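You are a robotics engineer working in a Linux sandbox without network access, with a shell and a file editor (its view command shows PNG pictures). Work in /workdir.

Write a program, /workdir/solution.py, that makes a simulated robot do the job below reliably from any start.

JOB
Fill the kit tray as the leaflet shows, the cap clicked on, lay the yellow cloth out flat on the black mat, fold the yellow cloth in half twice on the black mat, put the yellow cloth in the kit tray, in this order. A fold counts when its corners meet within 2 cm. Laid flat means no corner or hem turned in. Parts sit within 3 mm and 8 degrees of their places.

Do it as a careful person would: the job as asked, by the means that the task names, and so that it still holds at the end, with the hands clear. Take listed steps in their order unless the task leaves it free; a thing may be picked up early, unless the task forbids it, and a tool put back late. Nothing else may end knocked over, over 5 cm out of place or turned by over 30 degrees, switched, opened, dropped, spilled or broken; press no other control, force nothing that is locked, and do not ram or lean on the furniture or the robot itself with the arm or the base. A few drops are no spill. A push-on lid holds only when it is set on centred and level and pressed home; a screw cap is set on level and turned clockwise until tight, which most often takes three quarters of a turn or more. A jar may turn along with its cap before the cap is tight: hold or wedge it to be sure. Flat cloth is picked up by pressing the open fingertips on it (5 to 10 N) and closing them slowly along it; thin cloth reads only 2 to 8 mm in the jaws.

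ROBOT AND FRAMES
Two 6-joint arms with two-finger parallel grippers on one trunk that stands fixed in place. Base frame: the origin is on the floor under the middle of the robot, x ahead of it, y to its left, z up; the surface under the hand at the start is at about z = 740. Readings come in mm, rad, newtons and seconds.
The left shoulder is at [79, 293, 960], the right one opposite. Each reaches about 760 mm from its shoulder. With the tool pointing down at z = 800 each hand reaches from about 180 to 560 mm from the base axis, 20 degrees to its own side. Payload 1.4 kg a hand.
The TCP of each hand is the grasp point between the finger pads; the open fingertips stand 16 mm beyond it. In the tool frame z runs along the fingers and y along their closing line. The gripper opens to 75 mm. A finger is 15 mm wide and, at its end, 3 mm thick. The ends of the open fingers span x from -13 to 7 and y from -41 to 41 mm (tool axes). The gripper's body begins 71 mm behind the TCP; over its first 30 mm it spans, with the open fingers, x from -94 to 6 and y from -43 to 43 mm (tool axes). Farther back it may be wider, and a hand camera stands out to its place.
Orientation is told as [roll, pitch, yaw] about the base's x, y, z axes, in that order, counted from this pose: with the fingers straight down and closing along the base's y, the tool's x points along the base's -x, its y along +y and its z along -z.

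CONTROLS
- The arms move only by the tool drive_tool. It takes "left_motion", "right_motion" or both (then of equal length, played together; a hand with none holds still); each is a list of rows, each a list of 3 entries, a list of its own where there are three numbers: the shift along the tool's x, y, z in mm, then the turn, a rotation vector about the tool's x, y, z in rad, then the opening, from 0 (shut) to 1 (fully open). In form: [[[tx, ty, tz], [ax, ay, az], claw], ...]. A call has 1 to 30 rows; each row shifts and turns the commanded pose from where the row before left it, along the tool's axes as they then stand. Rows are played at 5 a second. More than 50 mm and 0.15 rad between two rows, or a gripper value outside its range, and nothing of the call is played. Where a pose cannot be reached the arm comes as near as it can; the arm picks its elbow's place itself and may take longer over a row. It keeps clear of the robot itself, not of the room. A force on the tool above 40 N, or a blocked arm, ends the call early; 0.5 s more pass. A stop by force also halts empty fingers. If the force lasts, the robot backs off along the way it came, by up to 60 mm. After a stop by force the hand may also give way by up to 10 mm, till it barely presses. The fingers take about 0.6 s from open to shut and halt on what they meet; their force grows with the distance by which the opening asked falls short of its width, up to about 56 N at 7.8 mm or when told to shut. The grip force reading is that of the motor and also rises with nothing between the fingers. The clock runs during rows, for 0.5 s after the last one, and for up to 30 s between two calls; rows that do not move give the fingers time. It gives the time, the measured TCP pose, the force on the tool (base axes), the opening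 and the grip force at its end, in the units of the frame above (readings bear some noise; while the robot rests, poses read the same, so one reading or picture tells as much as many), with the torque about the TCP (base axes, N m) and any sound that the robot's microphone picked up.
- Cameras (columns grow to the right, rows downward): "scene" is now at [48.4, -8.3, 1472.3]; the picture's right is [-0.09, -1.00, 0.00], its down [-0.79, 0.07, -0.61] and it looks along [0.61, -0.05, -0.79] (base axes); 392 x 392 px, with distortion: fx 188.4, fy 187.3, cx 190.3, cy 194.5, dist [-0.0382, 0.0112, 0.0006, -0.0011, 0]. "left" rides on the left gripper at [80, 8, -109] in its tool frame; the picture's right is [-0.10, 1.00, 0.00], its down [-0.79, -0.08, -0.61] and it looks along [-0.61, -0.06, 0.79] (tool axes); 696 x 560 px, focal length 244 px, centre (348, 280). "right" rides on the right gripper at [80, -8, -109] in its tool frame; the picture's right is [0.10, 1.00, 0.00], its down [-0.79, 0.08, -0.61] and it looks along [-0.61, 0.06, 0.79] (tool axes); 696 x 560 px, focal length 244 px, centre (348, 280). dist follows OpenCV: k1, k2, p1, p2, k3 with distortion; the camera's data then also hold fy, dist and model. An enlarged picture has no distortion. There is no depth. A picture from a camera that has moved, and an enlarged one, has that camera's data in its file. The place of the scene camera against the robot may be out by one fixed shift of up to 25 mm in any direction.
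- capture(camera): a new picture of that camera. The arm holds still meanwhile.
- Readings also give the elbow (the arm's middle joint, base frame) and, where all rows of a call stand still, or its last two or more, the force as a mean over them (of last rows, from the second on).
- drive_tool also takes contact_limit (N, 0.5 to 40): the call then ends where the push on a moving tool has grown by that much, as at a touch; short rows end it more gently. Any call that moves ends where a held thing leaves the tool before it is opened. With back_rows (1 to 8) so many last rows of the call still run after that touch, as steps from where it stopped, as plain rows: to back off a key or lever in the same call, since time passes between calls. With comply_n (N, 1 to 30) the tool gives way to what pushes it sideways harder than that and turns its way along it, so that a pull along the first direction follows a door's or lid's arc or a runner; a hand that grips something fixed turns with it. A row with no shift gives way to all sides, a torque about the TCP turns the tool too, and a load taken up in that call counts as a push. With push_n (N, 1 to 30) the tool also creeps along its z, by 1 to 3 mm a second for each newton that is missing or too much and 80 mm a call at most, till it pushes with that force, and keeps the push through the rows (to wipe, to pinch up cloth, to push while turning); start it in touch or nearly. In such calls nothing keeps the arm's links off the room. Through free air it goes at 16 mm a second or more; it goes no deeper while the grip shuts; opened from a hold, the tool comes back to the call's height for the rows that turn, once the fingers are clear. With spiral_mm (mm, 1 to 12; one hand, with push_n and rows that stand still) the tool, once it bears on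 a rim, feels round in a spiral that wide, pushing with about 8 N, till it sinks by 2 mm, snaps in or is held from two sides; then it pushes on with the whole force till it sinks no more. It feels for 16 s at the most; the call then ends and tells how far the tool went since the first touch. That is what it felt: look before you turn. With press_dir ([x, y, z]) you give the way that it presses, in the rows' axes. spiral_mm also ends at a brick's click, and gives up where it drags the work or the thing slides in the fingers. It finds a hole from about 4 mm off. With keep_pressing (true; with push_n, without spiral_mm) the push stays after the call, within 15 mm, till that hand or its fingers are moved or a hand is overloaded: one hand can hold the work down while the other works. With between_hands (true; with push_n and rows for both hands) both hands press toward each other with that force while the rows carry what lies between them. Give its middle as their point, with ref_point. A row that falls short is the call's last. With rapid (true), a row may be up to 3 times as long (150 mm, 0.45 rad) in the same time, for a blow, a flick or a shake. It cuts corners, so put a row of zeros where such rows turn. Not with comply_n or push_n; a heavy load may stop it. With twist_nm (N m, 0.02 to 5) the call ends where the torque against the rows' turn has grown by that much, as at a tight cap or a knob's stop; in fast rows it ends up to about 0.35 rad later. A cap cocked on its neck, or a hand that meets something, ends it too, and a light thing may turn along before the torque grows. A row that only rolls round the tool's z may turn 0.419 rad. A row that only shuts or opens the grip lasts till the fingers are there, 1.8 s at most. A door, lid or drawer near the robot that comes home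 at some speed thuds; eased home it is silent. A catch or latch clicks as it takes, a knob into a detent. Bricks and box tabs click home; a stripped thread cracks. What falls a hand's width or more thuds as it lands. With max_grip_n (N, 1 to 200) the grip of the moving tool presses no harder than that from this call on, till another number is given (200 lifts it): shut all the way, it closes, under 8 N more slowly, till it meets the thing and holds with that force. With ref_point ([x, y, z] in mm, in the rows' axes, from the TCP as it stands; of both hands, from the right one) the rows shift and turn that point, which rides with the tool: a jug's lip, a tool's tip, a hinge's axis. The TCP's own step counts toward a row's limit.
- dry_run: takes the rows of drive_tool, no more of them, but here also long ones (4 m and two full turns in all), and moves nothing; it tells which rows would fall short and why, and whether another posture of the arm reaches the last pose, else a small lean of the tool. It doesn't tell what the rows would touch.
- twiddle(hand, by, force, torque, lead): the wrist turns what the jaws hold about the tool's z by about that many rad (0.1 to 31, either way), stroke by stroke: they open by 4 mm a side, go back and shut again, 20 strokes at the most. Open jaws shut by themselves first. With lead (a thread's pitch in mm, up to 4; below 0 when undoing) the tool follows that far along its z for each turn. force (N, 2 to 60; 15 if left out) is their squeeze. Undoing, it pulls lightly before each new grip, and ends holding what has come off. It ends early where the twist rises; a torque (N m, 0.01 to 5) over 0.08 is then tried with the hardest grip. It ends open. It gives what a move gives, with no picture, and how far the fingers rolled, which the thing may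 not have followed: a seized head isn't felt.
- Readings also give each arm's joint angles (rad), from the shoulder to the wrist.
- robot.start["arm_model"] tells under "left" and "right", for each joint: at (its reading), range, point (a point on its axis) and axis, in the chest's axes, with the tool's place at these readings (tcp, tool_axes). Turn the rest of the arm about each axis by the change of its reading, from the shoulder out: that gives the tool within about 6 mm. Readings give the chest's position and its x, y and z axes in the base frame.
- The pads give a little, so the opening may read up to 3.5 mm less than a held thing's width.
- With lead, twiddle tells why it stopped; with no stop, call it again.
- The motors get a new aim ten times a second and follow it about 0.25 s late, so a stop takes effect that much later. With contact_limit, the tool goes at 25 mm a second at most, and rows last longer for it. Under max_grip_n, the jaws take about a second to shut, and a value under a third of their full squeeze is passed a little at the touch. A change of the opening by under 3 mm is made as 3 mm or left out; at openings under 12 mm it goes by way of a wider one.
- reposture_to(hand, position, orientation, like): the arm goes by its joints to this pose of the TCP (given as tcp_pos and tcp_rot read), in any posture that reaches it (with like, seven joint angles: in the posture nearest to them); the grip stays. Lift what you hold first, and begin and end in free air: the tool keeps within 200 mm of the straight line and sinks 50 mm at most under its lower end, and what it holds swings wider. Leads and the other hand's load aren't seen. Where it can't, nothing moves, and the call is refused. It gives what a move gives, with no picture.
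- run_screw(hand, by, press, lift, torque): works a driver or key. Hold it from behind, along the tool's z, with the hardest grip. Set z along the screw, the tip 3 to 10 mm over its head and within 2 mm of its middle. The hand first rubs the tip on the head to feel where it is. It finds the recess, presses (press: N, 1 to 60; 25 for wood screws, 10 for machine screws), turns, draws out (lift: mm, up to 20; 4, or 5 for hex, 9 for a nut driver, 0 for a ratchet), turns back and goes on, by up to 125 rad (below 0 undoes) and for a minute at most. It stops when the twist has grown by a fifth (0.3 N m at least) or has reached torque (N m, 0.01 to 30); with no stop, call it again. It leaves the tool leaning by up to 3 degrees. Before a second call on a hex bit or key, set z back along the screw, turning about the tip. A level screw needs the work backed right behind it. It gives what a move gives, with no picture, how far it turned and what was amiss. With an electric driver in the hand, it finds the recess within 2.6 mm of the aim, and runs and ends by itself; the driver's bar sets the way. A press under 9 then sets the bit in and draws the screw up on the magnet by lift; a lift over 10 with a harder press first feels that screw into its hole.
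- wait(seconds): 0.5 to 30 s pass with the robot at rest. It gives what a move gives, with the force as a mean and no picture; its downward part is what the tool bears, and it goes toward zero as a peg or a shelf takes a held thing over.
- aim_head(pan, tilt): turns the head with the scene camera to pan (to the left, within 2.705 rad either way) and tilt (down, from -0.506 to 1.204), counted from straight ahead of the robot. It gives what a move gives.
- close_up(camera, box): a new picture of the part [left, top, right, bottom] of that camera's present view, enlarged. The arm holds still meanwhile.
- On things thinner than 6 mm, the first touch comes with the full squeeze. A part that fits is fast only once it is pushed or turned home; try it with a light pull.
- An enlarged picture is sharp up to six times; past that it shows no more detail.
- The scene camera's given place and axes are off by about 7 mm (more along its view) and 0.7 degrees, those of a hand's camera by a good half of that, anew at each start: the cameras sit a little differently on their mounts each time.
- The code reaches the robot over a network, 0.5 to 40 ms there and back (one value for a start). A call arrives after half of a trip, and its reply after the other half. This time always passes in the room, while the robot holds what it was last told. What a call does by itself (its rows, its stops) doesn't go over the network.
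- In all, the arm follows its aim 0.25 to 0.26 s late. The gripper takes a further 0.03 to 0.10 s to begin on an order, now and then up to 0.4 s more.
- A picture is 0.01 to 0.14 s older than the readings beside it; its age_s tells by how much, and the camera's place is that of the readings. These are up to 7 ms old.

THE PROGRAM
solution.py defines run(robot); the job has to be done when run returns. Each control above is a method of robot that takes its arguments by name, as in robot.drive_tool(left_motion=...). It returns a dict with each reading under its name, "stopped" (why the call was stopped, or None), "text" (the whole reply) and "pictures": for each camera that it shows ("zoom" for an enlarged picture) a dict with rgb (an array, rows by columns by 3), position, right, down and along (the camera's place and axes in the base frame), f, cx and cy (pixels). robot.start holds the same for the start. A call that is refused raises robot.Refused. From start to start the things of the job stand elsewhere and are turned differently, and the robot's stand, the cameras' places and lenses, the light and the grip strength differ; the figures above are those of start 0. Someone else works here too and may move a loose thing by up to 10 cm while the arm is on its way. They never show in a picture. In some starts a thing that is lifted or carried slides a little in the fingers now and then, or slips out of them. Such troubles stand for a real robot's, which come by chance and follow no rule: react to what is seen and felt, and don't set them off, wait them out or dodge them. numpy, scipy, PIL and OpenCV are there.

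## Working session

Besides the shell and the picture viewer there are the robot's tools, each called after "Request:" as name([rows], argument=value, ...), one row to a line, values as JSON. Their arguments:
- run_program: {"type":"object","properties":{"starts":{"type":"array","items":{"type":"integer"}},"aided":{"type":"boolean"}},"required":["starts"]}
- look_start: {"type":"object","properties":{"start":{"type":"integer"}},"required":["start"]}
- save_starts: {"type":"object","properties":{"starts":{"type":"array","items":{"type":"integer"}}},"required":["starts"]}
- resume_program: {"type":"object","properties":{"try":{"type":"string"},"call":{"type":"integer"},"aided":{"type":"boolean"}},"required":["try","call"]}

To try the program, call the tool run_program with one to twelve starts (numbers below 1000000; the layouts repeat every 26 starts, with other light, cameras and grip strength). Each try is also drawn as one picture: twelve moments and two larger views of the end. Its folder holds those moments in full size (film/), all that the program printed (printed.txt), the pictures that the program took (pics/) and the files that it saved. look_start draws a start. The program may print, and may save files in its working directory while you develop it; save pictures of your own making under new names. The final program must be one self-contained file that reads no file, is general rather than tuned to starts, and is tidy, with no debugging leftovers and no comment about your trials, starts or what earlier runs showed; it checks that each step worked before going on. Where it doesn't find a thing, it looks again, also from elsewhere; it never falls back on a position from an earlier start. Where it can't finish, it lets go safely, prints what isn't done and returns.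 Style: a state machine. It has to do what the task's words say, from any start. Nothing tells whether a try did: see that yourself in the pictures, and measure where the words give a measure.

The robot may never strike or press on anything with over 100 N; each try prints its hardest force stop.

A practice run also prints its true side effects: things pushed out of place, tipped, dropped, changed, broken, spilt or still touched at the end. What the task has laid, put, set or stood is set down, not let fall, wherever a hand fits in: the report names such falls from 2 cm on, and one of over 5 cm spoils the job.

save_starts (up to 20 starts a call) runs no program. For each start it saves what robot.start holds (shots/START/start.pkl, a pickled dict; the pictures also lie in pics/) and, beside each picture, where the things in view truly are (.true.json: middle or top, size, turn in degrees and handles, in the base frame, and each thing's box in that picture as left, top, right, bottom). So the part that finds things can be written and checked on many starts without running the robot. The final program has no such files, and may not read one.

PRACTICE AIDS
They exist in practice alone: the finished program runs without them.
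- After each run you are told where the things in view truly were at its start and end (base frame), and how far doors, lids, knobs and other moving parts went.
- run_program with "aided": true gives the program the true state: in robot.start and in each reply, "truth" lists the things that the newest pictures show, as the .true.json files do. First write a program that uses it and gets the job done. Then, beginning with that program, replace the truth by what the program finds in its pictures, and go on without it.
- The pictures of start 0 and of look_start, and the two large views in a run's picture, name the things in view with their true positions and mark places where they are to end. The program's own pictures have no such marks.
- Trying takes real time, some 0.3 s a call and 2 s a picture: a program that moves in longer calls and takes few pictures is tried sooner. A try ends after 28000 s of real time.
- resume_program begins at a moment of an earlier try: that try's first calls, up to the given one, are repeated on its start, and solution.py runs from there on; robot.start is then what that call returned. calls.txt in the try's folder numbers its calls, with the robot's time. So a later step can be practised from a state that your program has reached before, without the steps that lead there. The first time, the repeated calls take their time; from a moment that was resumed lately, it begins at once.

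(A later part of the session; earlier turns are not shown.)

View /workdir/view/scenes0.png

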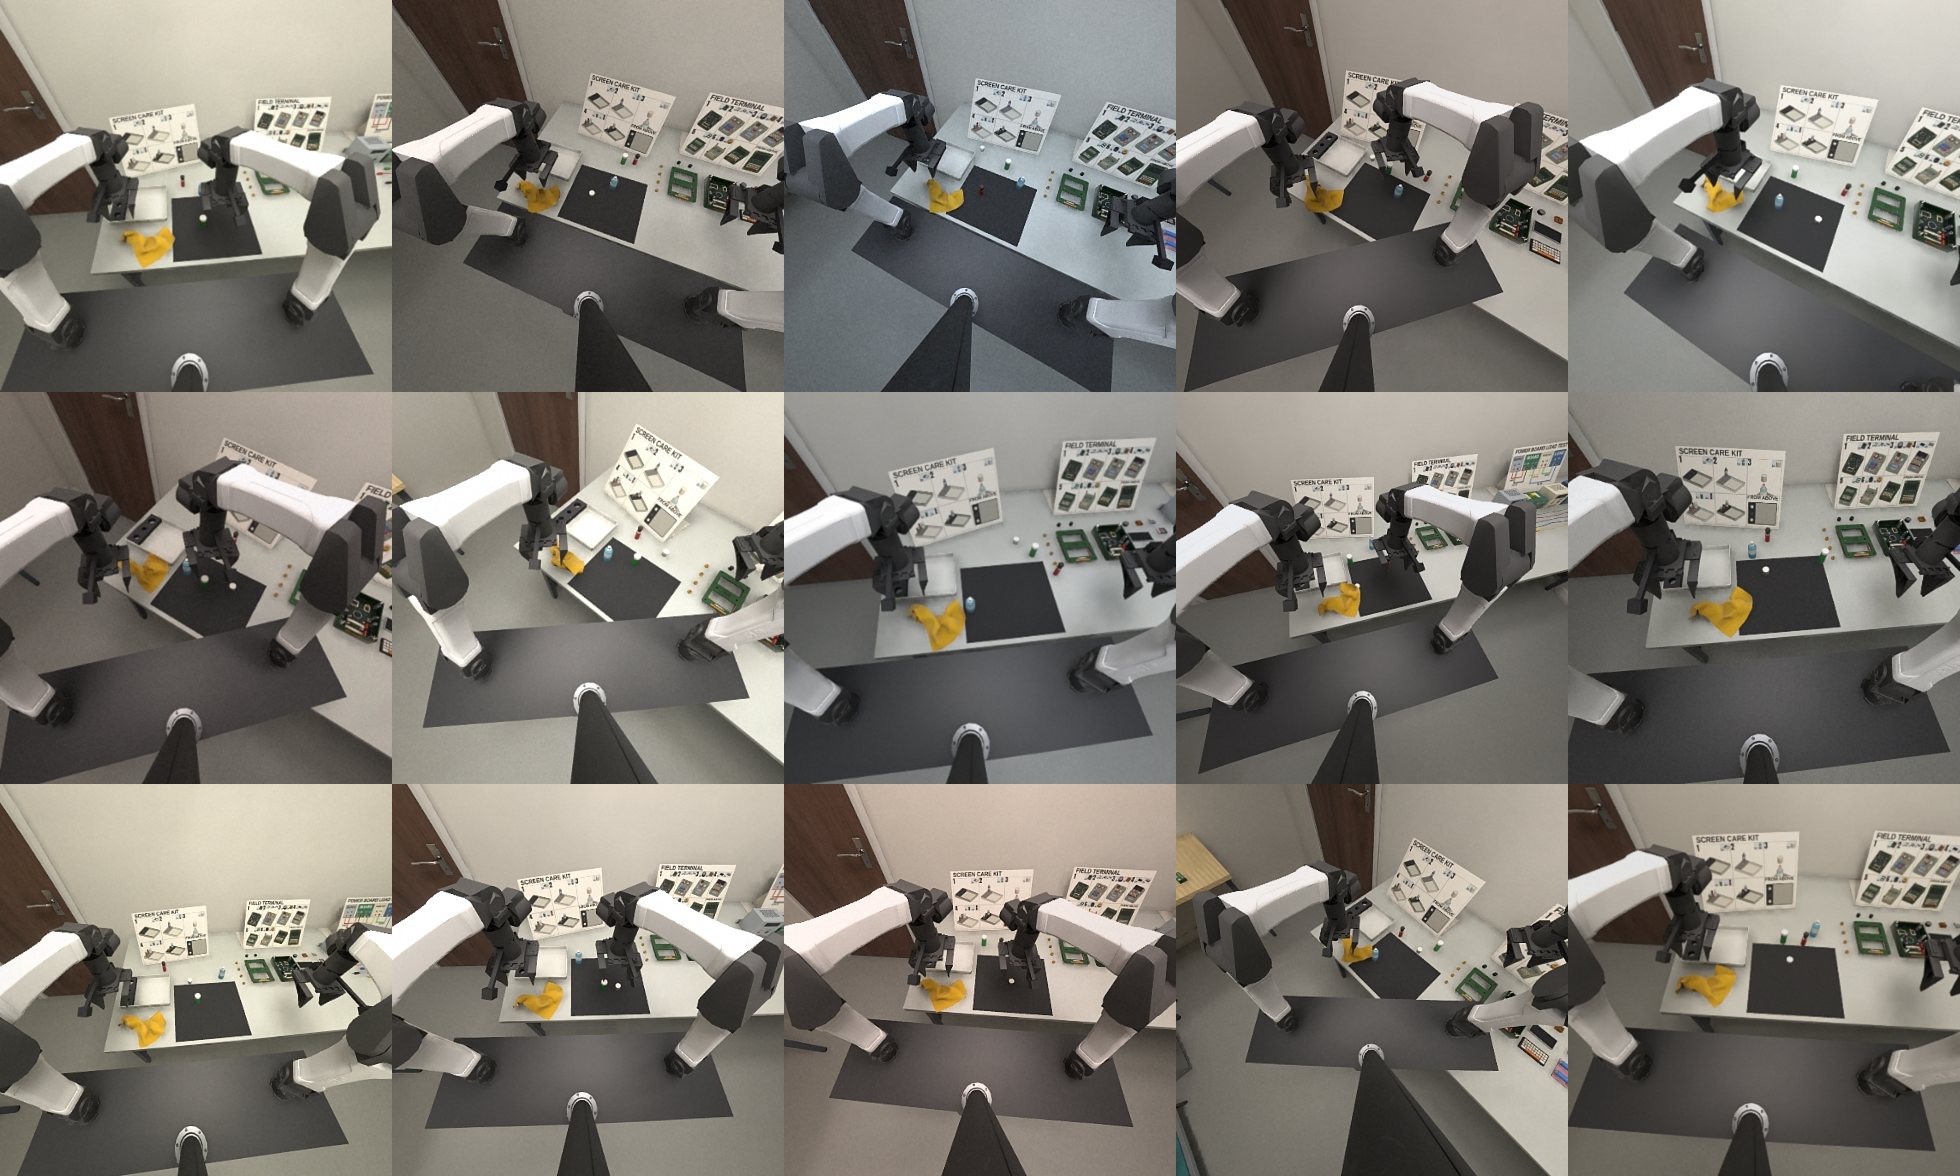

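```bash
cd /workdir; cat > tools/summ2.py <<'E'
import json,pickle,numpy as np
for s in range(26):
    th={}
    for c in ['scene','left','right']:
        for t in json.load(open(f'shots/{s}/pics/000_{c}.true.json'))['things']:
            k=t['name']+('_top' if 'top' in t else '')
            th[k]=t
    def xy(k):
        if k not in th: return '   --    '
        t=th[k]; p=t.get('centre',t.get('top')); return f'{p[0]:4.0f},{p[1]:4.0f}'
    def yaw(k): return f"{th[k]['yaw']:5.0f}" if k in th else '  -- '
    print(f'{s:2d} mat',xy('black mat_top'),yaw('black mat_top'),'tray',xy('kit tray'),yaw('kit tray'),'bed',xy('kit tray_top'),yaw('kit tray_top'),'spray',xy('screen spray'),'cap',xy('spray cap'),'br',xy('dust brush'),'tube',xy('swab tube'),'cloth',xy('yellow cloth'), [th[k]['tilt'] for k in ['screen spray','spray cap','dust brush','swab tube'] if k in th])
E
python3 tools/summ2.py
cat > solution.py <<'E'
import numpy as np
def run(robot):
    r=robot.close_up(camera='scene',box=[100,30,230,160])
    print(r['text'])
    print({k:v for k,v in r['pictures']['zoom'].items() if k!='rgb'}, r['pictures']['zoom']['rgb'].shape)
    r=robot.close_up(camera='scene',box=[120,45,220,135])
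    r=robot.capture(camera='scene')
    print(r['text'], r.keys())
E
```

```text
 0 mat  422,-135   -90 tray  545, 185   -90 bed  545, 154   -90 spray  591,-108 cap  590,-185 br  651, -20 tube  415, -90 cloth  351, 150 [0, 0, 0, 0]
 1 mat  372,  65   -90 tray  495, 385   -90 bed  495, 354   -90 spray  452,  51 cap  372, 131 br  631, -18 tube  613,  40 cloth  282, 377 [0, 0, 0, 0]
 2 mat  372,  65   -90 tray  495, 385   -90 bed  495, 354   -90 spray  503, -20 cap  642, 245 br  385, 134 tube  582,  75 cloth  288, 305 [0, 0, 0, 0]
 3 mat  344,-182  -135 tray  658, -43  -135 bed  636, -64  -135 spray  361,-264 cap  584,-208 br  406,-421 tube  492,-264 cloth  455,  75 [0, 0, 0, 0]
 4 mat  422, 115   -90 tray  545, 435   -90 bed    --       --  spray  440, 189 cap  448,  21 br  627, -40 tube  621, 192 cloth  371, 444 [0, 0, 0, 0]
 5 mat  344,-182  -135 tray  658, -43  -135 bed  636, -64  -135 spray  467,-119 cap  350,-273 br  565,-352 tube  385,-169 cloth  519,  65 [0, 0, 0, 0]
 6 mat  344,-182  -135 tray    --       --  bed  636, -64  -135 spray  464,-125 cap  466,-377 br  565,-274 tube  428,-235 cloth  474,  61 [0, 0, 0, 0]
 7 mat  372,-185   -90 tray  495, 135   -90 bed  495, 104   -90 spray  343, -36 cap  638,-266 br  458,-394 tube  561,-321 cloth  308,  97 [0, 0, 0, 0]
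 8 mat  422,-235   -90 tray  545,  85   -90 bed  545,  54   -90 spray  649,-218 cap  413, -80 br  503,-259 tube  568, -77 cloth  354,  11 [0, 0, 0, 0]
 9 mat  422,-135   -90 tray  545, 185   -90 bed  545, 154   -90 spray  596, -28 cap  510, -74 br  672, -98 tube  549,-305 cloth  358,  97 [0, 0, 0, 0]
10 mat  422,-135   -90 tray  545, 185   -90 bed  545, 154   -90 spray  612,-236 cap  590, -52 br  691,  91 tube  460, -78 cloth  352, 194 [0, 0, 0, 0]
11 mat  422,-135   -90 tray  545, 185   -90 bed  545, 154   -90 spray  557,   0 cap  399,-179 br  659,-265 tube  398,-110 cloth  337, 180 [0, 0, 0, 0]
12 mat  422,-135   -90 tray  545, 185   -90 bed  545, 154   -90 spray  649,-163 cap  415,-130 br  632, -79 tube  649,   9 cloth  341, 195 [0, 0, 0, 0]
13 mat  344,-111  -135 tray    --       --  bed  636,   6  -135 spray  407, -13 cap  453,-243 br  551,-151 tube  470,-336 cloth  464, 111 [0, 0, 0, 0]
14 mat  422,-135   -90 tray  545, 185   -90 bed  545, 154   -90 spray  640,-219 cap  489,-113 br  585,-173 tube  591, -88 cloth  362, 198 [0, 0, 0, 0]
15 mat  372, -85   -90 tray  495, 235   -90 bed  495, 204   -90 spray  360, -13 cap  474,-149 br  390,-101 tube  649, -10 cloth  292, 273 [0, 0, 0, 0]
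16 mat  309,-146  -135 tray  622,  -7  -135 bed  600, -29  -135 spray  545,-217 cap  406,-228 br  352,-346 tube  483,-255 cloth  486, 100 [0, 0, 0, 0]
17 mat  372, 215   -90 tray  495, 535   -90 bed  495, 504   -90 spray  667, 347 cap  569, 325 br  595, 169 tube  460,  -7 cloth  308, 519 [0, 0, 0, 0]
18 mat  344,-111  -135 tray    --       --  bed  636,   6  -135 spray  479,-299 cap  525,-182 br  386,-147 tube  579,-287 cloth  452, 117 [0, 0, 0, 0]
19 mat  344,-111  -135 tray    --       --  bed  609,  10    59 spray  473,-170 cap  494,-330 br  483,-234 tube  318,-202 cloth  518, 171 [0, 0, 0, 0]
20 mat  472, -85   -90 tray  595, 235   -90 bed  595, 204   -90 spray  780,-170 cap  488,-102 br  500,-166 tube  599,-218 cloth  424, 134 [0, 0, 0, 0]
21 mat  422,-135   -90 tray  545, 185   -90 bed  545, 154   -90 spray  654,-137 cap  543, -65 br  660,-256 tube  410,-267 cloth  335, 211 [0, 0, 0, 0]
22 mat  372,-185   -90 tray  495, 135   -90 bed  495, 104   -90 spray  590,-242 cap  349,-139 br  560,-101 tube  423,-211 cloth  325,  54 [0, 0, 0, 0]
23 mat  472,-185   -90 tray  595, 135   -90 bed  595, 104   -90 spray  567,-277 cap  529,-403 br  495,-146 tube  615, -99 cloth  413, 120 [0, 0, 0, 0]
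24 mat  380,-146  -135 tray    --       --  bed  671, -29  -135 spray  571,-262 cap  506,-132 br  436,-269 tube  456,-412 cloth  504,  69 [0, 0, 0, 0]
25 mat  344,-111  -135 tray  599, -35    46 bed  620, -12    46 spray  405, -93 cap  625,-222 br  409,-242 tube  396,-345 cloth  490, 186 [0, 0, 0, 0]
```

View /workdir/view/scenes1.png

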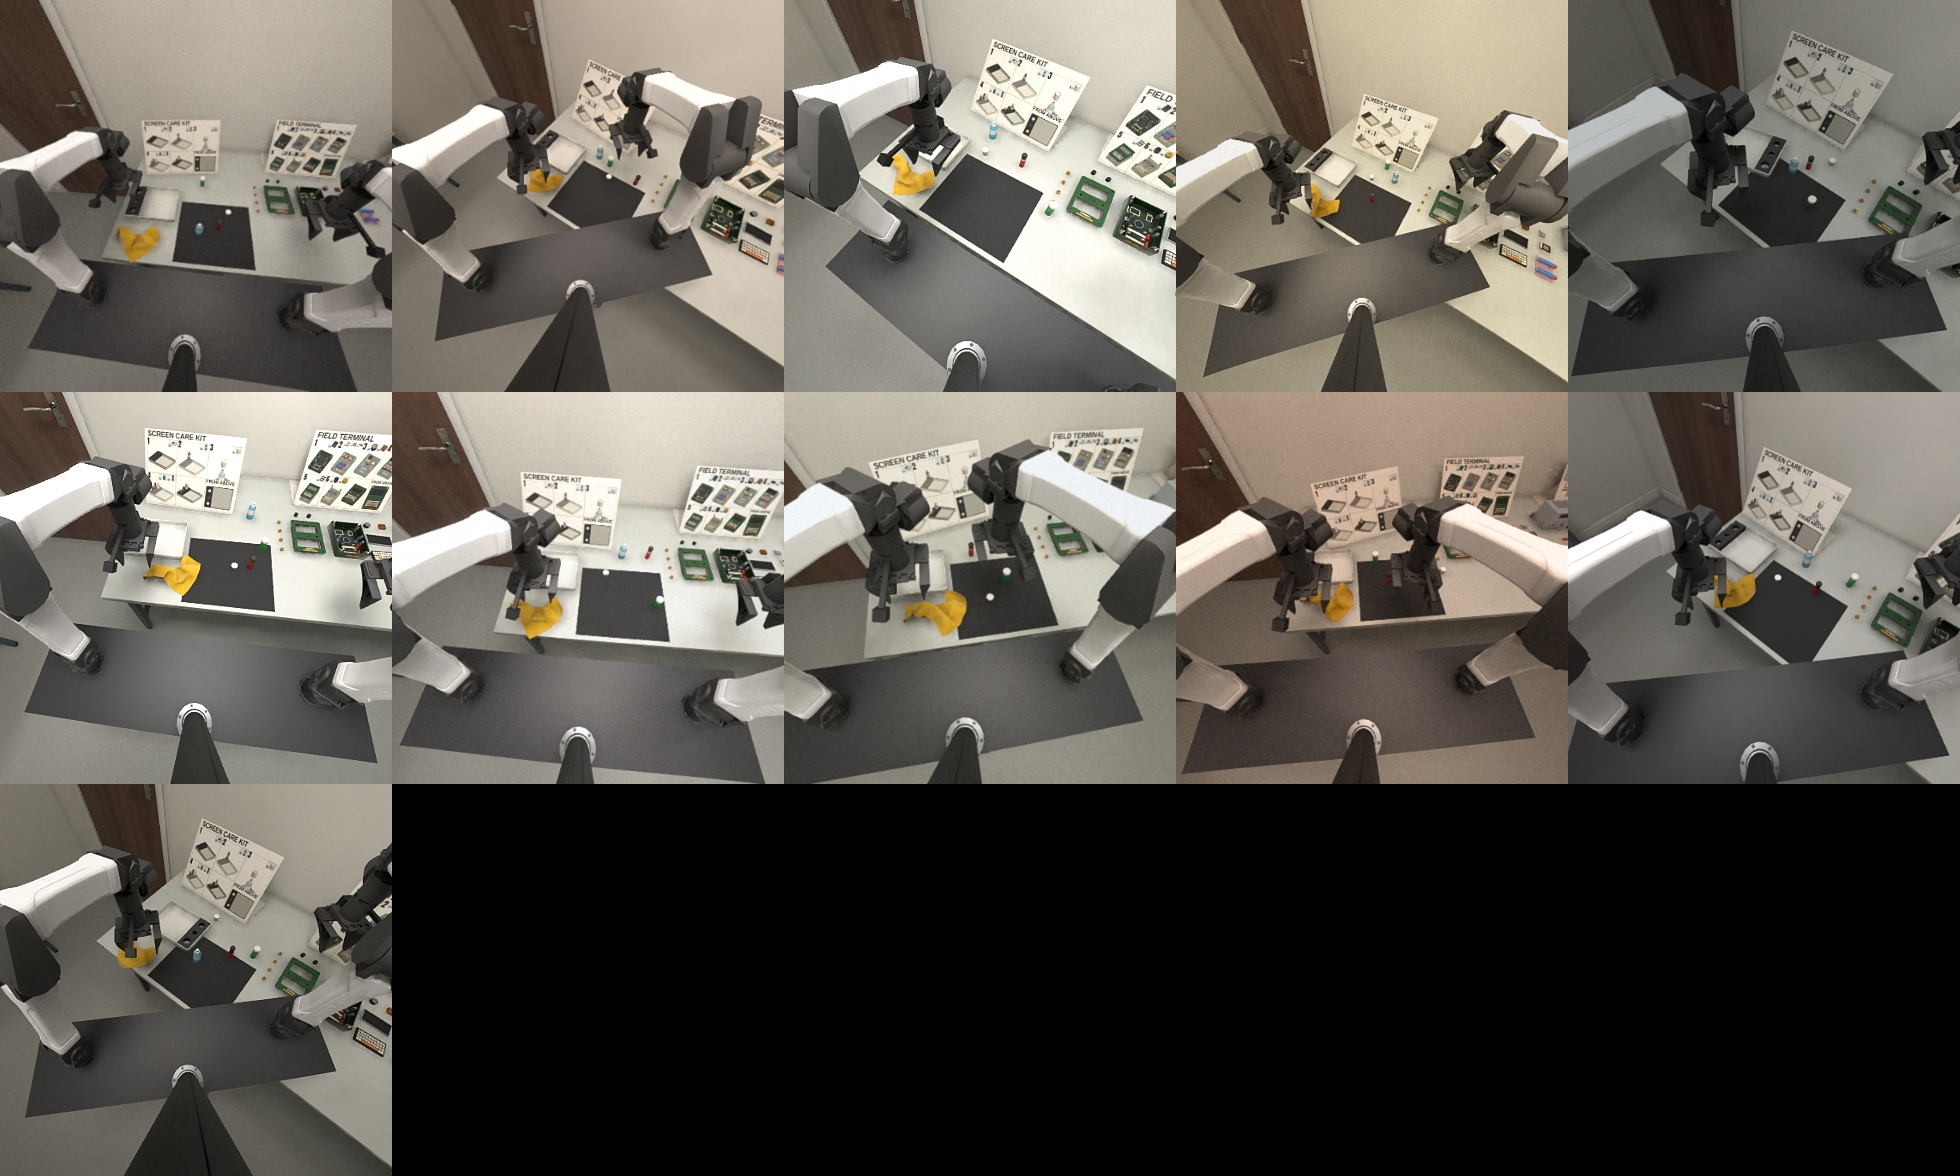

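```bash
cd /workdir; cat > solution.py <<'E'
import numpy as np, time
def run(robot):
    for cam,box in [('scene',[138,28,256,146]),('scene',[142,45,202,105]),('scene',[190,45,250,105]),('scene',[142,75,202,135]),('scene',[190,75,250,135]),('scene',[90,100,290,300]),('scene',[0,0,392,392]),('left',[200,100,500,400]),('left',[0,0,696,560])]:
        t=time.time()
        r=robot.close_up(camera=cam,box=box)
        print(r['text'], time.time()-t)
        print({k:v for k,v in r['pictures']['zoom'].items() if k!='rgb'}, r['pictures']['zoom']['rgb'].shape)
    r=robot.capture(camera='scene')
    print(r['text'], r.keys())
    r=robot.drive_tool(left_motion=[[[0,0,-10],[0,0,0],1]])
    print(r['text'], r.keys(), r['pictures'].keys())
    r=robot.dry_run(left_motion=[[[-600,0,-10],[0,0,0],1]])
    print(r['text'], r.keys())
    print(dir(robot))
E
```

```text
(no output)
```

Request:
run_program(starts=[20], aided=true)

```text
start 20: the program ran to its end; ended at 1 s after 12 calls; force stops 0; side effects: none; picture: runs/004_start20/film.png
truly, at the start (base frame, mm): screen spray middle [780.0, -170.0, 784.0], turned -50.0 degrees; dust brush middle [500.0, -166.0, 776.0], turned 70.0 degrees; swab tube middle [599.0, -218.0, 773.0], turned 65.0 degrees; spray cap middle [488.0, -102.0, 753.0], turned 29.0 degrees; yellow cloth middle [424.0, 134.0, 759.0], its own corners [[392.0, 246.0, 741.0], [444.0, 163.0, 741.0], [518.0, 105.0, 757.0], [342.0, 87.0, 741.0]], 30% lying open; black mat top [472.0, -85.0, 740.0], turned -90.0 degrees; kit tray top [595.0, 204.0, 744.0], turned -90.0 degrees; kit tray middle [595.0, 235.0, 755.0], turned -90.0 degrees; thumb nut middle [605.0, -305.0, 745.0], turned -90.0 degrees
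truly, at the end (base frame, mm): screen spray middle [780.0, -170.0, 784.0], turned -50.0 degrees; dust brush middle [500.0, -166.0, 776.0], turned 70.0 degrees; swab tube middle [599.0, -218.0, 773.0], turned 65.0 degrees; spray cap middle [488.0, -102.0, 753.0], turned 29.0 degrees; yellow cloth middle [424.0, 134.0, 759.0], its own corners [[392.0, 246.0, 741.0], [444.0, 163.0, 741.0], [518.0, 105.0, 757.0], [342.0, 87.0, 741.0]], 30% lying open; black mat top [472.0, -85.0, 740.0], turned -90.0 degrees; kit tray top [595.0, 204.0, 744.0], turned -90.0 degrees; kit tray middle [595.0, 235.0, 755.0], turned -90.0 degrees; thumb nut middle [605.0, -305.0, 745.0], turned -90.0 degrees
y([ 0.7865, -0.0707,  0.6135]), 'along': array([ 0.6102, -0.0642, -0.7897]), 'f': 455.2, 'cx': 344.3, 'cy': 336.0, 'age_s': 0.048} (560, 696, 3)
1.00 times; it has an f, cx and cy of its own 0.5262012481689453
{'position': array([ 251.9,  220.3, 1074.6]), 'right': array([ 0.0952,  0.9955, -0.0074]), 'down': array([ 0.7865, -0.0707,  0.6135]), 'along': array([ 0.6102, -0.0642, -0.7897]), 'f': 243.9, 'cx': 348.0, 'cy': 280.0, 'age_s': 0.031} (560, 696, 3)
taken dict_keys(['stopped', 'text', 'taken', 'truth', 'pictures'])
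clock: 1.1
left_tcp_pos: [330.2, 212.7, 972.3]
left_tcp_rot: [-0.003, 0.007, 0.0]
left_contact_force: [-0.4, -0.5, -2.6]
left_moment: [-0.04, 0.0, 0.01]
left_finger_gap: 75.0
left_finger_force: 0.0
left_joint angles: [0.269, 0.211, 0.0, 1.623, 1.312, 1.566, 0.269]
left_elbow: [133.1, 280.0, 1218.1]
right_tcp_pos: [278.4, -442.1, 965.4]
right_tcp_rot: [-0.009, 0.004, -0.005]
right_contact_force: [-0.2, -0.3, -0.1]
right_moment: [-0.03, -0.01, -0.02]
right_finger_gap: 75.0
right_finger_force: 0.0
right_joint angles: [-0.492, 0.101, 0.0, 1.778, 1.26, 1.58, -0.487]
right_elbow: [101.0, -321.9, 1222.9]
left joints allow a turn about the tool's z of: [2.443, -1.745]
chest position: [-0.1, -0.0, 959.8]
chest axes: [[1.0, 0.0, 0.0], [0.0, 1.0, 0.0], [0.0, 0.0, 1.0]]
head pan, tilt: [0.12, 1.107] dict_keys(['stopped', 'text', 'clock', 'left_tcp_pos', 'left_tcp_rot', 'left_contact_force', 'left_moment', 'left_finger_gap', 'left_finger_force', 'left_joint angles', 'left_elbow', 'right_tcp_pos', 'right_tcp_rot', 'right_contact_force', 'right_moment', 'right_finger_gap', 'right_finger_force', 'right_joint angles', 'right_elbow', "left joints allow a turn about the tool's z of", 'chest position', 'chest axes', 'head pan, tilt', 'truth', 'pictures']) dict_keys([])
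left hand would fall short: row 1 (row 1: joint 4 at its end (1 is at the shoulder); short by 491.0 mm and 0.0 rad; no clear posture reaches the last pose from here) dict_keys(['stopped', 'text', 'left hand would fall short', 'truth', 'pictures'])
['Refused', '__class__', '__delattr__', '__dict__', '__dir__', '__doc__', '__eq__', '__firstlineno__', '__format__', '__ge__', '__getattr__', '__getattribute__', '__getstate__', '__gt__', '__hash__', '__init__', '__init_subclass__', '__le__', '__lt__', '__module__', '__ne__', '__new__', '__reduce__', '__reduce_ex__', '__repr__', '__setattr__', '__sizeof__', '__static_attributes__', '__str__', '__subclasshook__', '__weakref__', '_answer', '_n', 'start']
```

```bash
cd /workdir; ls runs/004_start20 runs/004_start20/pics; cat runs/004_start20/calls.txt | cut -c1-200; grep times runs/004_start20/printed.txt; grep -o "'f'.*" runs/004_start20/printed.txt
```

```text
runs/004_start20:
calls.txt
film
film.png
pics
printed.txt
solution.py

runs/004_start20/pics:
000_left.json
000_left.png
000_right.json
000_right.png
000_scene.json
000_scene.png
001_zoom.json
001_zoom.png
002_zoom.json
002_zoom.png
003_zoom.json
003_zoom.png
004_zoom.json
004_zoom.png
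005_zoom.json
005_zoom.png
006_zoom.json
006_zoom.png
007_zoom.json
007_zoom.png
008_zoom.json
008_zoom.png
009_zoom.json
009_zoom.png
010_scene.json
010_scene.png
1 0.1 s close_up
2 0.1 s close_up
3 0.1 s close_up
4 0.1 s close_up
5 0.2 s close_up
6 0.2 s close_up
7 0.2 s close_up
8 0.3 s close_up
9 0.3 s close_up
10 0.4 s capture
11 1.1 s drive_tool
12 1.2 s dry_run
3.18 times; it has an f, cx and cy of its own 0.39194631576538086
6.25 times; it has an f, cx and cy of its own 0.29082584381103516
6.22 times; it has an f, cx and cy of its own 0.26012086868286133
6.34 times; it has an f, cx and cy of its own 0.2585625648498535
6.31 times; it has an f, cx and cy of its own 0.25663185119628906
1.92 times; it has an f, cx and cy of its own 0.3976140022277832
0.96 times; it has an f, cx and cy of its own 0.30373406410217285
1.87 times; it has an f, cx and cy of its own 0.5503370761871338
1.00 times; it has an f, cx and cy of its own 0.5262012481689453
'f': 653.2, 'cx': 173.2, 'cy': 547.7, 'age_s': 0.044} (392, 392, 3)
'f': 1282.3, 'cx': 311.8, 'cy': 959.2, 'age_s': 0.04} (392, 392, 3)
'f': 1275.2, 'cx': 6.6, 'cy': 956.0, 'age_s': 0.047} (392, 392, 3)
'f': 1300.1, 'cx': 313.2, 'cy': 773.0, 'age_s': 0.043} (392, 392, 3)
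'f': 1294.7, 'cx': 4.8, 'cy': 771.4, 'age_s': 0.04} (392, 392, 3)
'f': 392.8, 'cx': 196.0, 'cy': 185.2, 'age_s': 0.046} (392, 392, 3)
'f': 197.0, 'cx': 189.7, 'cy': 194.9, 'age_s': 0.043} (392, 392, 3)
'f': 455.2, 'cx': 344.3, 'cy': 336.0, 'age_s': 0.048} (560, 696, 3)
'f': 243.9, 'cx': 348.0, 'cy': 280.0, 'age_s': 0.031} (560, 696, 3)
```

```bash
cd /workdir; python3 -c "
from PIL import Image
import numpy as np
f=lambda i:np.array(Image.open(f'runs/004_start20/pics/00{i}_zoom.png').convert('RGB'))
im=np.vstack([np.hstack([f(2),f(3),f(1)]),np.hstack([f(4),f(5),f(6)])])
Image.fromarray(im).resize((1764,1176),Image.LANCZOS).save('view/a.png')"
```

```text
(no output)
```

View /workdir/view/a.png

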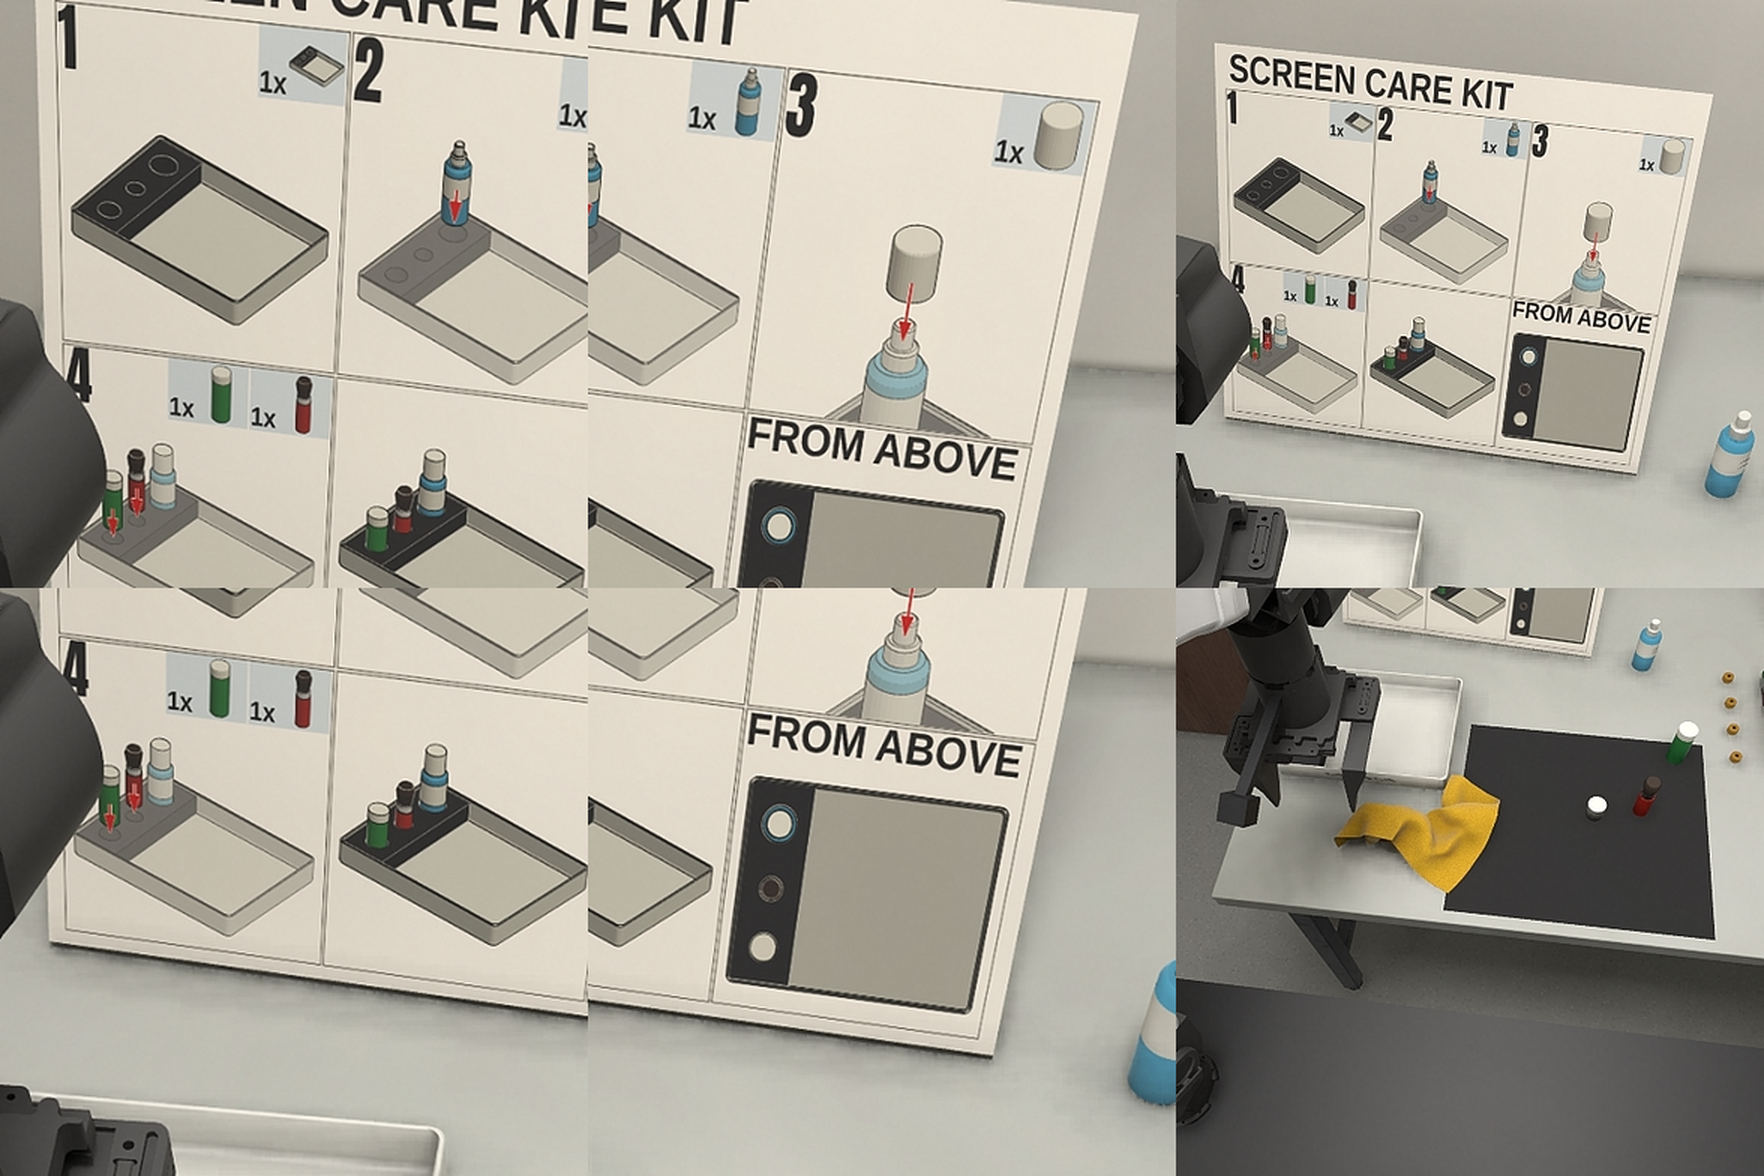

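```bash
cd /workdir; cat > solution.py <<'E'
import numpy as np, time, os, pickle
from scipy.spatial.transform import Rotation as Rot
R0=np.diag([-1.,1,-1])
def fk(m,q):
    R=np.eye(3);t=np.zeros(3)
    for a,p,q0,qq in zip(m['axis'],m['point'],m['at'],q):
        a=np.array(a);p=np.array(p)
        if not a.any(): continue
        r=Rot.from_rotvec(a/np.linalg.norm(a)*(qq-q0)).as_matrix()
        t=t+R@(p-r@p);R=R@r
    return R@np.array(m['tcp'])+t+[0,0,960], R@np.array(m['tool_axes']).T
def run(robot):
    print(os.getcwd())
    m=robot.start['arm_model']['left']
    def go(rows,**k):
        t=time.time()
        r=robot.drive_tool(left_motion=rows,**k)
        p,R=fk(m,r['left_joint angles'])
        Rr=Rot.from_euler('xyz',r['left_tcp_rot']).as_matrix()@R0
        print(len(rows),rows[0],'->',r['clock'],r['left_tcp_pos'],r['left_tcp_rot'],r['left_contact_force'],'fk',np.round(p-r['left_tcp_pos'],1),np.round(Rot.from_matrix(R@Rr.T).as_rotvec(),3),r['stopped'],round(time.time()-t,1))
    Z=[0,0,0]
    for i in range(2): go([[Z,Z,1]])
    for i in range(3): go([[[0,0,-10],Z,1]])
    for i in range(3): go([[[0,0,10],Z,1]])
    for i in range(6): go([[[0,2,0],Z,1]])
    for i in range(6): go([[[0,-2,0],Z,1]])
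    go([[[-20,0,0],Z,1]]*5)
    go([[Z,Z,1]]*5)
    go([[[20,0,0],Z,1]]*5)
    go([[Z,[0,-.1,0],1]]*6)
    go([[Z,[0.1,0,0],1]]*3)
    go([[Z,[0,0,.1],1]]*6)
    go([[Z,[0,0,-.1],1]]*6)
    go([[Z,[-0.1,0,0],1]]*3)
    go([[Z,[0,.1,0],1]]*6)
    go([[Z,Z,1]]*30)
E
```

```text
(no output)
```

Request:
run_program(starts=[20])

```text
start 20: the program ran to its end; ended at 35 s after 30 calls; force stops 0; side effects: none; picture: runs/005_start20/film.png
truly, at the start (base frame, mm): screen spray middle [780.0, -170.0, 784.0], turned -50.0 degrees; dust brush middle [500.0, -166.0, 776.0], turned 70.0 degrees; swab tube middle [599.0, -218.0, 773.0], turned 65.0 degrees; spray cap middle [488.0, -102.0, 753.0], turned 29.0 degrees; yellow cloth middle [424.0, 134.0, 759.0], its own corners [[392.0, 246.0, 741.0], [444.0, 163.0, 741.0], [518.0, 105.0, 757.0], [342.0, 87.0, 741.0]], 30% lying open; black mat top [472.0, -85.0, 740.0], turned -90.0 degrees; kit tray top [595.0, 204.0, 744.0], turned -90.0 degrees; kit tray middle [595.0, 235.0, 755.0], turned -90.0 degrees; thumb nut middle [605.0, -305.0, 745.0], turned -90.0 degrees
truly, at the end (base frame, mm): screen spray middle [780.0, -170.0, 784.0], turned -50.0 degrees; dust brush middle [500.0, -166.0, 776.0], turned 70.0 degrees; swab tube middle [599.0, -218.0, 773.0], turned 65.0 degrees; spray cap middle [488.0, -102.0, 753.0], turned 29.0 degrees; yellow cloth middle [424.0, 134.0, 759.0], its own corners [[392.0, 246.0, 741.0], [444.0, 163.0, 741.0], [518.0, 105.0, 757.0], [342.0, 87.0, 741.0]], 30% lying open; black mat top [472.0, -85.0, 740.0], turned -90.0 degrees; kit tray top [595.0, 204.0, 744.0], turned -90.0 degrees; kit tray middle [595.0, 235.0, 755.0], turned -90.0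 degrees; thumb nut middle [605.0, -305.0, 745.0], turned -90.0 degrees
] [-0.004, 0.005, 0.002] [2.9, -1.3, 2.3] fk [-0.  -0.  -0.4] [0.001 0.001 0.   ] None 0.3
1 [[0, -2, 0], [0, 0, 0], 1] -> 11.2 [332.3, 222.3, 964.5] [-0.003, 0.007, 0.0] [1.9, 0.3, 0.6] fk [ 0.2  0.4 -0.3] [-0.    -0.001  0.   ] None 0.6
1 [[0, -2, 0], [0, 0, 0], 1] -> 11.9 [332.4, 221.7, 964.3] [-0.003, 0.007, 0.0] [2.2, -0.4, 0.7] fk [-0.   0.3 -0.1] [-0.    -0.001  0.002] None 0.3
1 [[0, -2, 0], [0, 0, 0], 1] -> 12.6 [331.8, 220.0, 964.4] [-0.003, 0.007, 0.0] [0.5, -0.1, -0.9] fk [-0.4 -0.  -0.1] [0.    0.001 0.   ] None 0.4
1 [[0, -2, 0], [0, 0, 0], 1] -> 13.4 [331.4, 218.6, 964.3] [-0.003, 0.005, 0.0] [0.7, 0.3, -1.1] fk [ 0.  -0.3 -0.1] [-0.     0.001  0.   ] None 0.4
1 [[0, -2, 0], [0, 0, 0], 1] -> 14.1 [331.0, 216.5, 964.5] [-0.004, 0.007, 0.0] [-1.4, 0.2, -0.5] fk [-0.1 -0.1 -0.3] [ 0.001 -0.001  0.   ] None 0.4
1 [[0, -2, 0], [0, 0, 0], 1] -> 14.9 [331.2, 214.2, 965.0] [-0.005, 0.003, 0.0] [-1.8, 0.9, -1.3] fk [-0.3 -0.1  0.1] [0.001 0.002 0.   ] None 0.3
5 [[-20, 0, 0], [0, 0, 0], 1] -> 16.4 [428.6, 211.0, 968.2] [-0.007, -0.009, 0.002] [-6.7, 1.1, -3.2] fk [-0.2 -0.2 -0.3] [0.    0.002 0.   ] None 0.7
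5 [[0, 0, 0], [0, 0, 0], 1] -> 17.9 [429.2, 210.7, 968.2] [-0.007, -0.01, 0.002] [-5.3, 0.6, -1.6] fk [-0.  -0.1 -0.2] [0.    0.001 0.   ] None 0.8
5 [[20, 0, 0], [0, 0, 0], 1] -> 19.5 [334.0, 214.1, 964.8] [-0.003, 0.007, 0.0] [4.7, -0.7, 1.5] fk [ 0.3 -0.2  0.1] [-0.001 -0.002 -0.002] None 0.7
6 [[0, 0, 0], [0, -0.1, 0], 1] -> 21.2 [333.2, 211.9, 966.4] [-0.011, -0.592, 0.003] [3.4, -1.5, 2.2] fk [-0.1  0.1  0.1] [0.    0.001 0.   ] None 0.9
3 [[0, 0, 0], [0.1, 0, 0], 1] -> 22.4 [332.5, 212.4, 964.9] [-0.299, -0.593, 0.002] [2.5, -1.4, 2.1] fk [ 0.3 -0.2 -0.1] [ 0.001 -0.001 -0.001] None 0.5
6 [[0, 0, 0], [0, 0, 0.1], 1] -> 24.1 [332.5, 212.2, 966.1] [0.134, -0.653, -0.731] [4.2, 1.2, 3.2] fk [0.2 0.1 0.3] [ 0.    -0.001  0.001] None 0.9
6 [[0, 0, 0], [0, 0, -0.1], 1] -> 26.0 [331.5, 212.6, 965.3] [-0.297, -0.602, -0.005] [0.8, -1.4, -0.3] fk [ 0.2 -0.2  0.5] [ 0.    -0.002 -0.002] None 0.8
3 [[0, 0, 0], [-0.1, 0, 0], 1] -> 27.1 [332.0, 212.0, 964.5] [-0.014, -0.607, 0.005] [-0.6, 0.5, -1.4] fk [-0.1 -0.3  0.1] [-0.     0.    -0.001] None 0.5
6 [[0, 0, 0], [0, 0.1, 0], 1] -> 28.9 [330.5, 212.5, 966.0] [-0.002, -0.003, 0.005] [-5.0, 0.5, -3.3] fk [-0.2 -0.4 -0.1] [-0.001  0.     0.   ] None 0.8
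30 [[0, 0, 0], [0, 0, 0], 1] -> 35.4 [331.0, 212.5, 966.1] [-0.003, -0.005, 0.005] [-2.9, 0.4, -1.5] fk [-0.   0.   0.3] [-0.     0.     0.002] None 2.4
```

```bash
cd /workdir; cat $(ls -d runs/* | tail -1)/printed.txt
```

```text
/workdir/runs/005_start20
1 [[0, 0, 0], [0, 0, 0], 1] -> 0.8 [332.1, 212.4, 965.9] [-0.005, 0.0, 0.002] [0.2, 0.8, 0.7] fk [0.2 0.2 0.2] [-0.001 -0.002  0.   ] None 0.4
1 [[0, 0, 0], [0, 0, 0], 1] -> 1.5 [332.1, 212.4, 965.9] [-0.005, 0.0, 0.002] [0.3, -0.1, 0.2] fk [0.2 0.2 0.2] [-0.001 -0.002  0.   ] None 0.3
1 [[0, 0, -10], [0, 0, 0], 1] -> 2.2 [331.1, 212.9, 973.9] [-0.005, 0.004, 0.002] [-2.5, 0.1, -3.5] fk [ 0.2 -0.1 -0. ] [ 0.001 -0.001  0.   ] None 0.4
1 [[0, 0, -10], [0, 0, 0], 1] -> 3.0 [331.3, 213.2, 983.4] [-0.005, 0.004, 0.002] [-0.8, -1.4, -1.7] fk [0.2 0.2 0.1] [ 0.001 -0.001  0.002] None 0.4
1 [[0, 0, -10], [0, 0, 0], 1] -> 3.7 [331.5, 212.1, 994.0] [-0.005, 0.002, 0.0] [-2.0, 0.9, -2.1] fk [-0.1  0.1  0.4] [-0.    -0.002  0.   ] None 0.4
1 [[0, 0, 10], [0, 0, 0], 1] -> 4.5 [332.7, 212.5, 987.7] [-0.007, -0.002, 0.002] [2.8, -1.5, 2.5] fk [-0.1 -0.   0.3] [ 0.001 -0.001  0.   ] None 0.4
1 [[0, 0, 10], [0, 0, 0], 1] -> 5.2 [331.5, 212.5, 976.9] [-0.005, 0.002, 0.002] [1.8, -1.2, 2.4] fk [ 0.3  0.2 -0.1] [ 0.    -0.001  0.   ] None 0.4
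1 [[0, 0, 10], [0, 0, 0], 1] -> 6.0 [331.1, 212.7, 967.2] [-0.005, 0.004, 0.002] [2.1, -0.3, 0.8] fk [0.1 0.2 0.1] [ 0.001 -0.001  0.   ] None 0.7
1 [[0, 2, 0], [0, 0, 0], 1] -> 6.7 [331.5, 213.4, 966.8] [-0.005, 0.002, 0.002] [1.4, -1.1, 0.8] fk [-0.2  0.1  0. ] [0.001 0.001 0.   ] None 0.4
1 [[0, 2, 0], [0, 0, 0], 1] -> 7.4 [332.4, 214.2, 966.5] [-0.005, 0.0, 0.002] [1.3, -1.1, 1.2] fk [-0.1  0.1  0.2] [-0. -0.  0.] None 0.4
1 [[0, 2, 0], [0, 0, 0], 1] -> 8.2 [332.4, 217.0, 965.7] [-0.005, 0.004, 0.002] [-0.1, -1.3, -1.0] fk [-0.5 -0.2  0.2] [ 0.001 -0.    -0.002] None 0.4
1 [[0, 2, 0], [0, 0, 0], 1] -> 8.9 [332.4, 218.8, 965.4] [-0.003, 0.004, 0.002] [2.8, -0.8, 0.8] fk [-0.2  0.2 -0.3] [-0.001  0.     0.   ] None 0.3
1 [[0, 2, 0], [0, 0, 0], 1] -> 9.7 [332.6, 221.4, 964.6] [-0.004, 0.005, 0.002] [4.0, -1.8, 1.0] fk [ 0.1 -0.2  0. ] [ 0.    -0.001  0.   ] None 0.4
1 [[0, 2, 0], [0, 0, 0], 1] -> 10.4 [332.8, 223.6, 964.6] [-0.004, 0.005, 0.002] [2.9, -1.3, 2.3] fk [-0.  -0.  -0.4] [0.001 0.001 0.   ] None 0.3
1 [[0, -2, 0], [0, 0, 0], 1] -> 11.2 [332.3, 222.3, 964.5] [-0.003, 0.007, 0.0] [1.9, 0.3, 0.6] fk [ 0.2  0.4 -0.3] [-0.    -0.001  0.   ] None 0.6
1 [[0, -2, 0], [0, 0, 0], 1] -> 11.9 [332.4, 221.7, 964.3] [-0.003, 0.007, 0.0] [2.2, -0.4, 0.7] fk [-0.   0.3 -0.1] [-0.    -0.001  0.002] None 0.3
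1 [[0, -2, 0], [0, 0, 0], 1] -> 12.6 [331.8, 220.0, 964.4] [-0.003, 0.007, 0.0] [0.5, -0.1, -0.9] fk [-0.4 -0.  -0.1] [0.    0.001 0.   ] None 0.4
1 [[0, -2, 0], [0, 0, 0], 1] -> 13.4 [331.4, 218.6, 964.3] [-0.003, 0.005, 0.0] [0.7, 0.3, -1.1] fk [ 0.  -0.3 -0.1] [-0.     0.001  0.   ] None 0.4
1 [[0, -2, 0], [0, 0, 0], 1] -> 14.1 [331.0, 216.5, 964.5] [-0.004, 0.007, 0.0] [-1.4, 0.2, -0.5] fk [-0.1 -0.1 -0.3] [ 0.001 -0.001  0.   ] None 0.4
1 [[0, -2, 0], [0, 0, 0], 1] -> 14.9 [331.2, 214.2, 965.0] [-0.005, 0.003, 0.0] [-1.8, 0.9, -1.3] fk [-0.3 -0.1  0.1] [0.001 0.002 0.   ] None 0.3
5 [[-20, 0, 0], [0, 0, 0], 1] -> 16.4 [428.6, 211.0, 968.2] [-0.007, -0.009, 0.002] [-6.7, 1.1, -3.2] fk [-0.2 -0.2 -0.3] [0.    0.002 0.   ] None 0.7
5 [[0, 0, 0], [0, 0, 0], 1] -> 17.9 [429.2, 210.7, 968.2] [-0.007, -0.01, 0.002] [-5.3, 0.6, -1.6] fk [-0.  -0.1 -0.2] [0.    0.001 0.   ] None 0.8
5 [[20, 0, 0], [0, 0, 0], 1] -> 19.5 [334.0, 214.1, 964.8] [-0.003, 0.007, 0.0] [4.7, -0.7, 1.5] fk [ 0.3 -0.2  0.1] [-0.001 -0.002 -0.002] None 0.7
6 [[0, 0, 0], [0, -0.1, 0], 1] -> 21.2 [333.2, 211.9, 966.4] [-0.011, -0.592, 0.003] [3.4, -1.5, 2.2] fk [-0.1  0.1  0.1] [0.    0.001 0.   ] None 0.9
3 [[0, 0, 0], [0.1, 0, 0], 1] -> 22.4 [332.5, 212.4, 964.9] [-0.299, -0.593, 0.002] [2.5, -1.4, 2.1] fk [ 0.3 -0.2 -0.1] [ 0.001 -0.001 -0.001] None 0.5
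6 [[0, 0, 0], [0, 0, 0.1], 1] -> 24.1 [332.5, 212.2, 966.1] [0.134, -0.653, -0.731] [4.2, 1.2, 3.2] fk [0.2 0.1 0.3] [ 0.    -0.001  0.001] None 0.9
6 [[0, 0, 0], [0, 0, -0.1], 1] -> 26.0 [331.5, 212.6, 965.3] [-0.297, -0.602, -0.005] [0.8, -1.4, -0.3] fk [ 0.2 -0.2  0.5] [ 0.    -0.002 -0.002] None 0.8
3 [[0, 0, 0], [-0.1, 0, 0], 1] -> 27.1 [332.0, 212.0, 964.5] [-0.014, -0.607, 0.005] [-0.6, 0.5, -1.4] fk [-0.1 -0.3  0.1] [-0.     0.    -0.001] None 0.5
6 [[0, 0, 0], [0, 0.1, 0], 1] -> 28.9 [330.5, 212.5, 966.0] [-0.002, -0.003, 0.005] [-5.0, 0.5, -3.3] fk [-0.2 -0.4 -0.1] [-0.001  0.     0.   ] None 0.8
30 [[0, 0, 0], [0, 0, 0], 1] -> 35.4 [331.0, 212.5, 966.1] [-0.003, -0.005, 0.005] [-2.9, 0.4, -1.5] fk [-0.   0.   0.3] [-0.     0.     0.002] None 2.4
```

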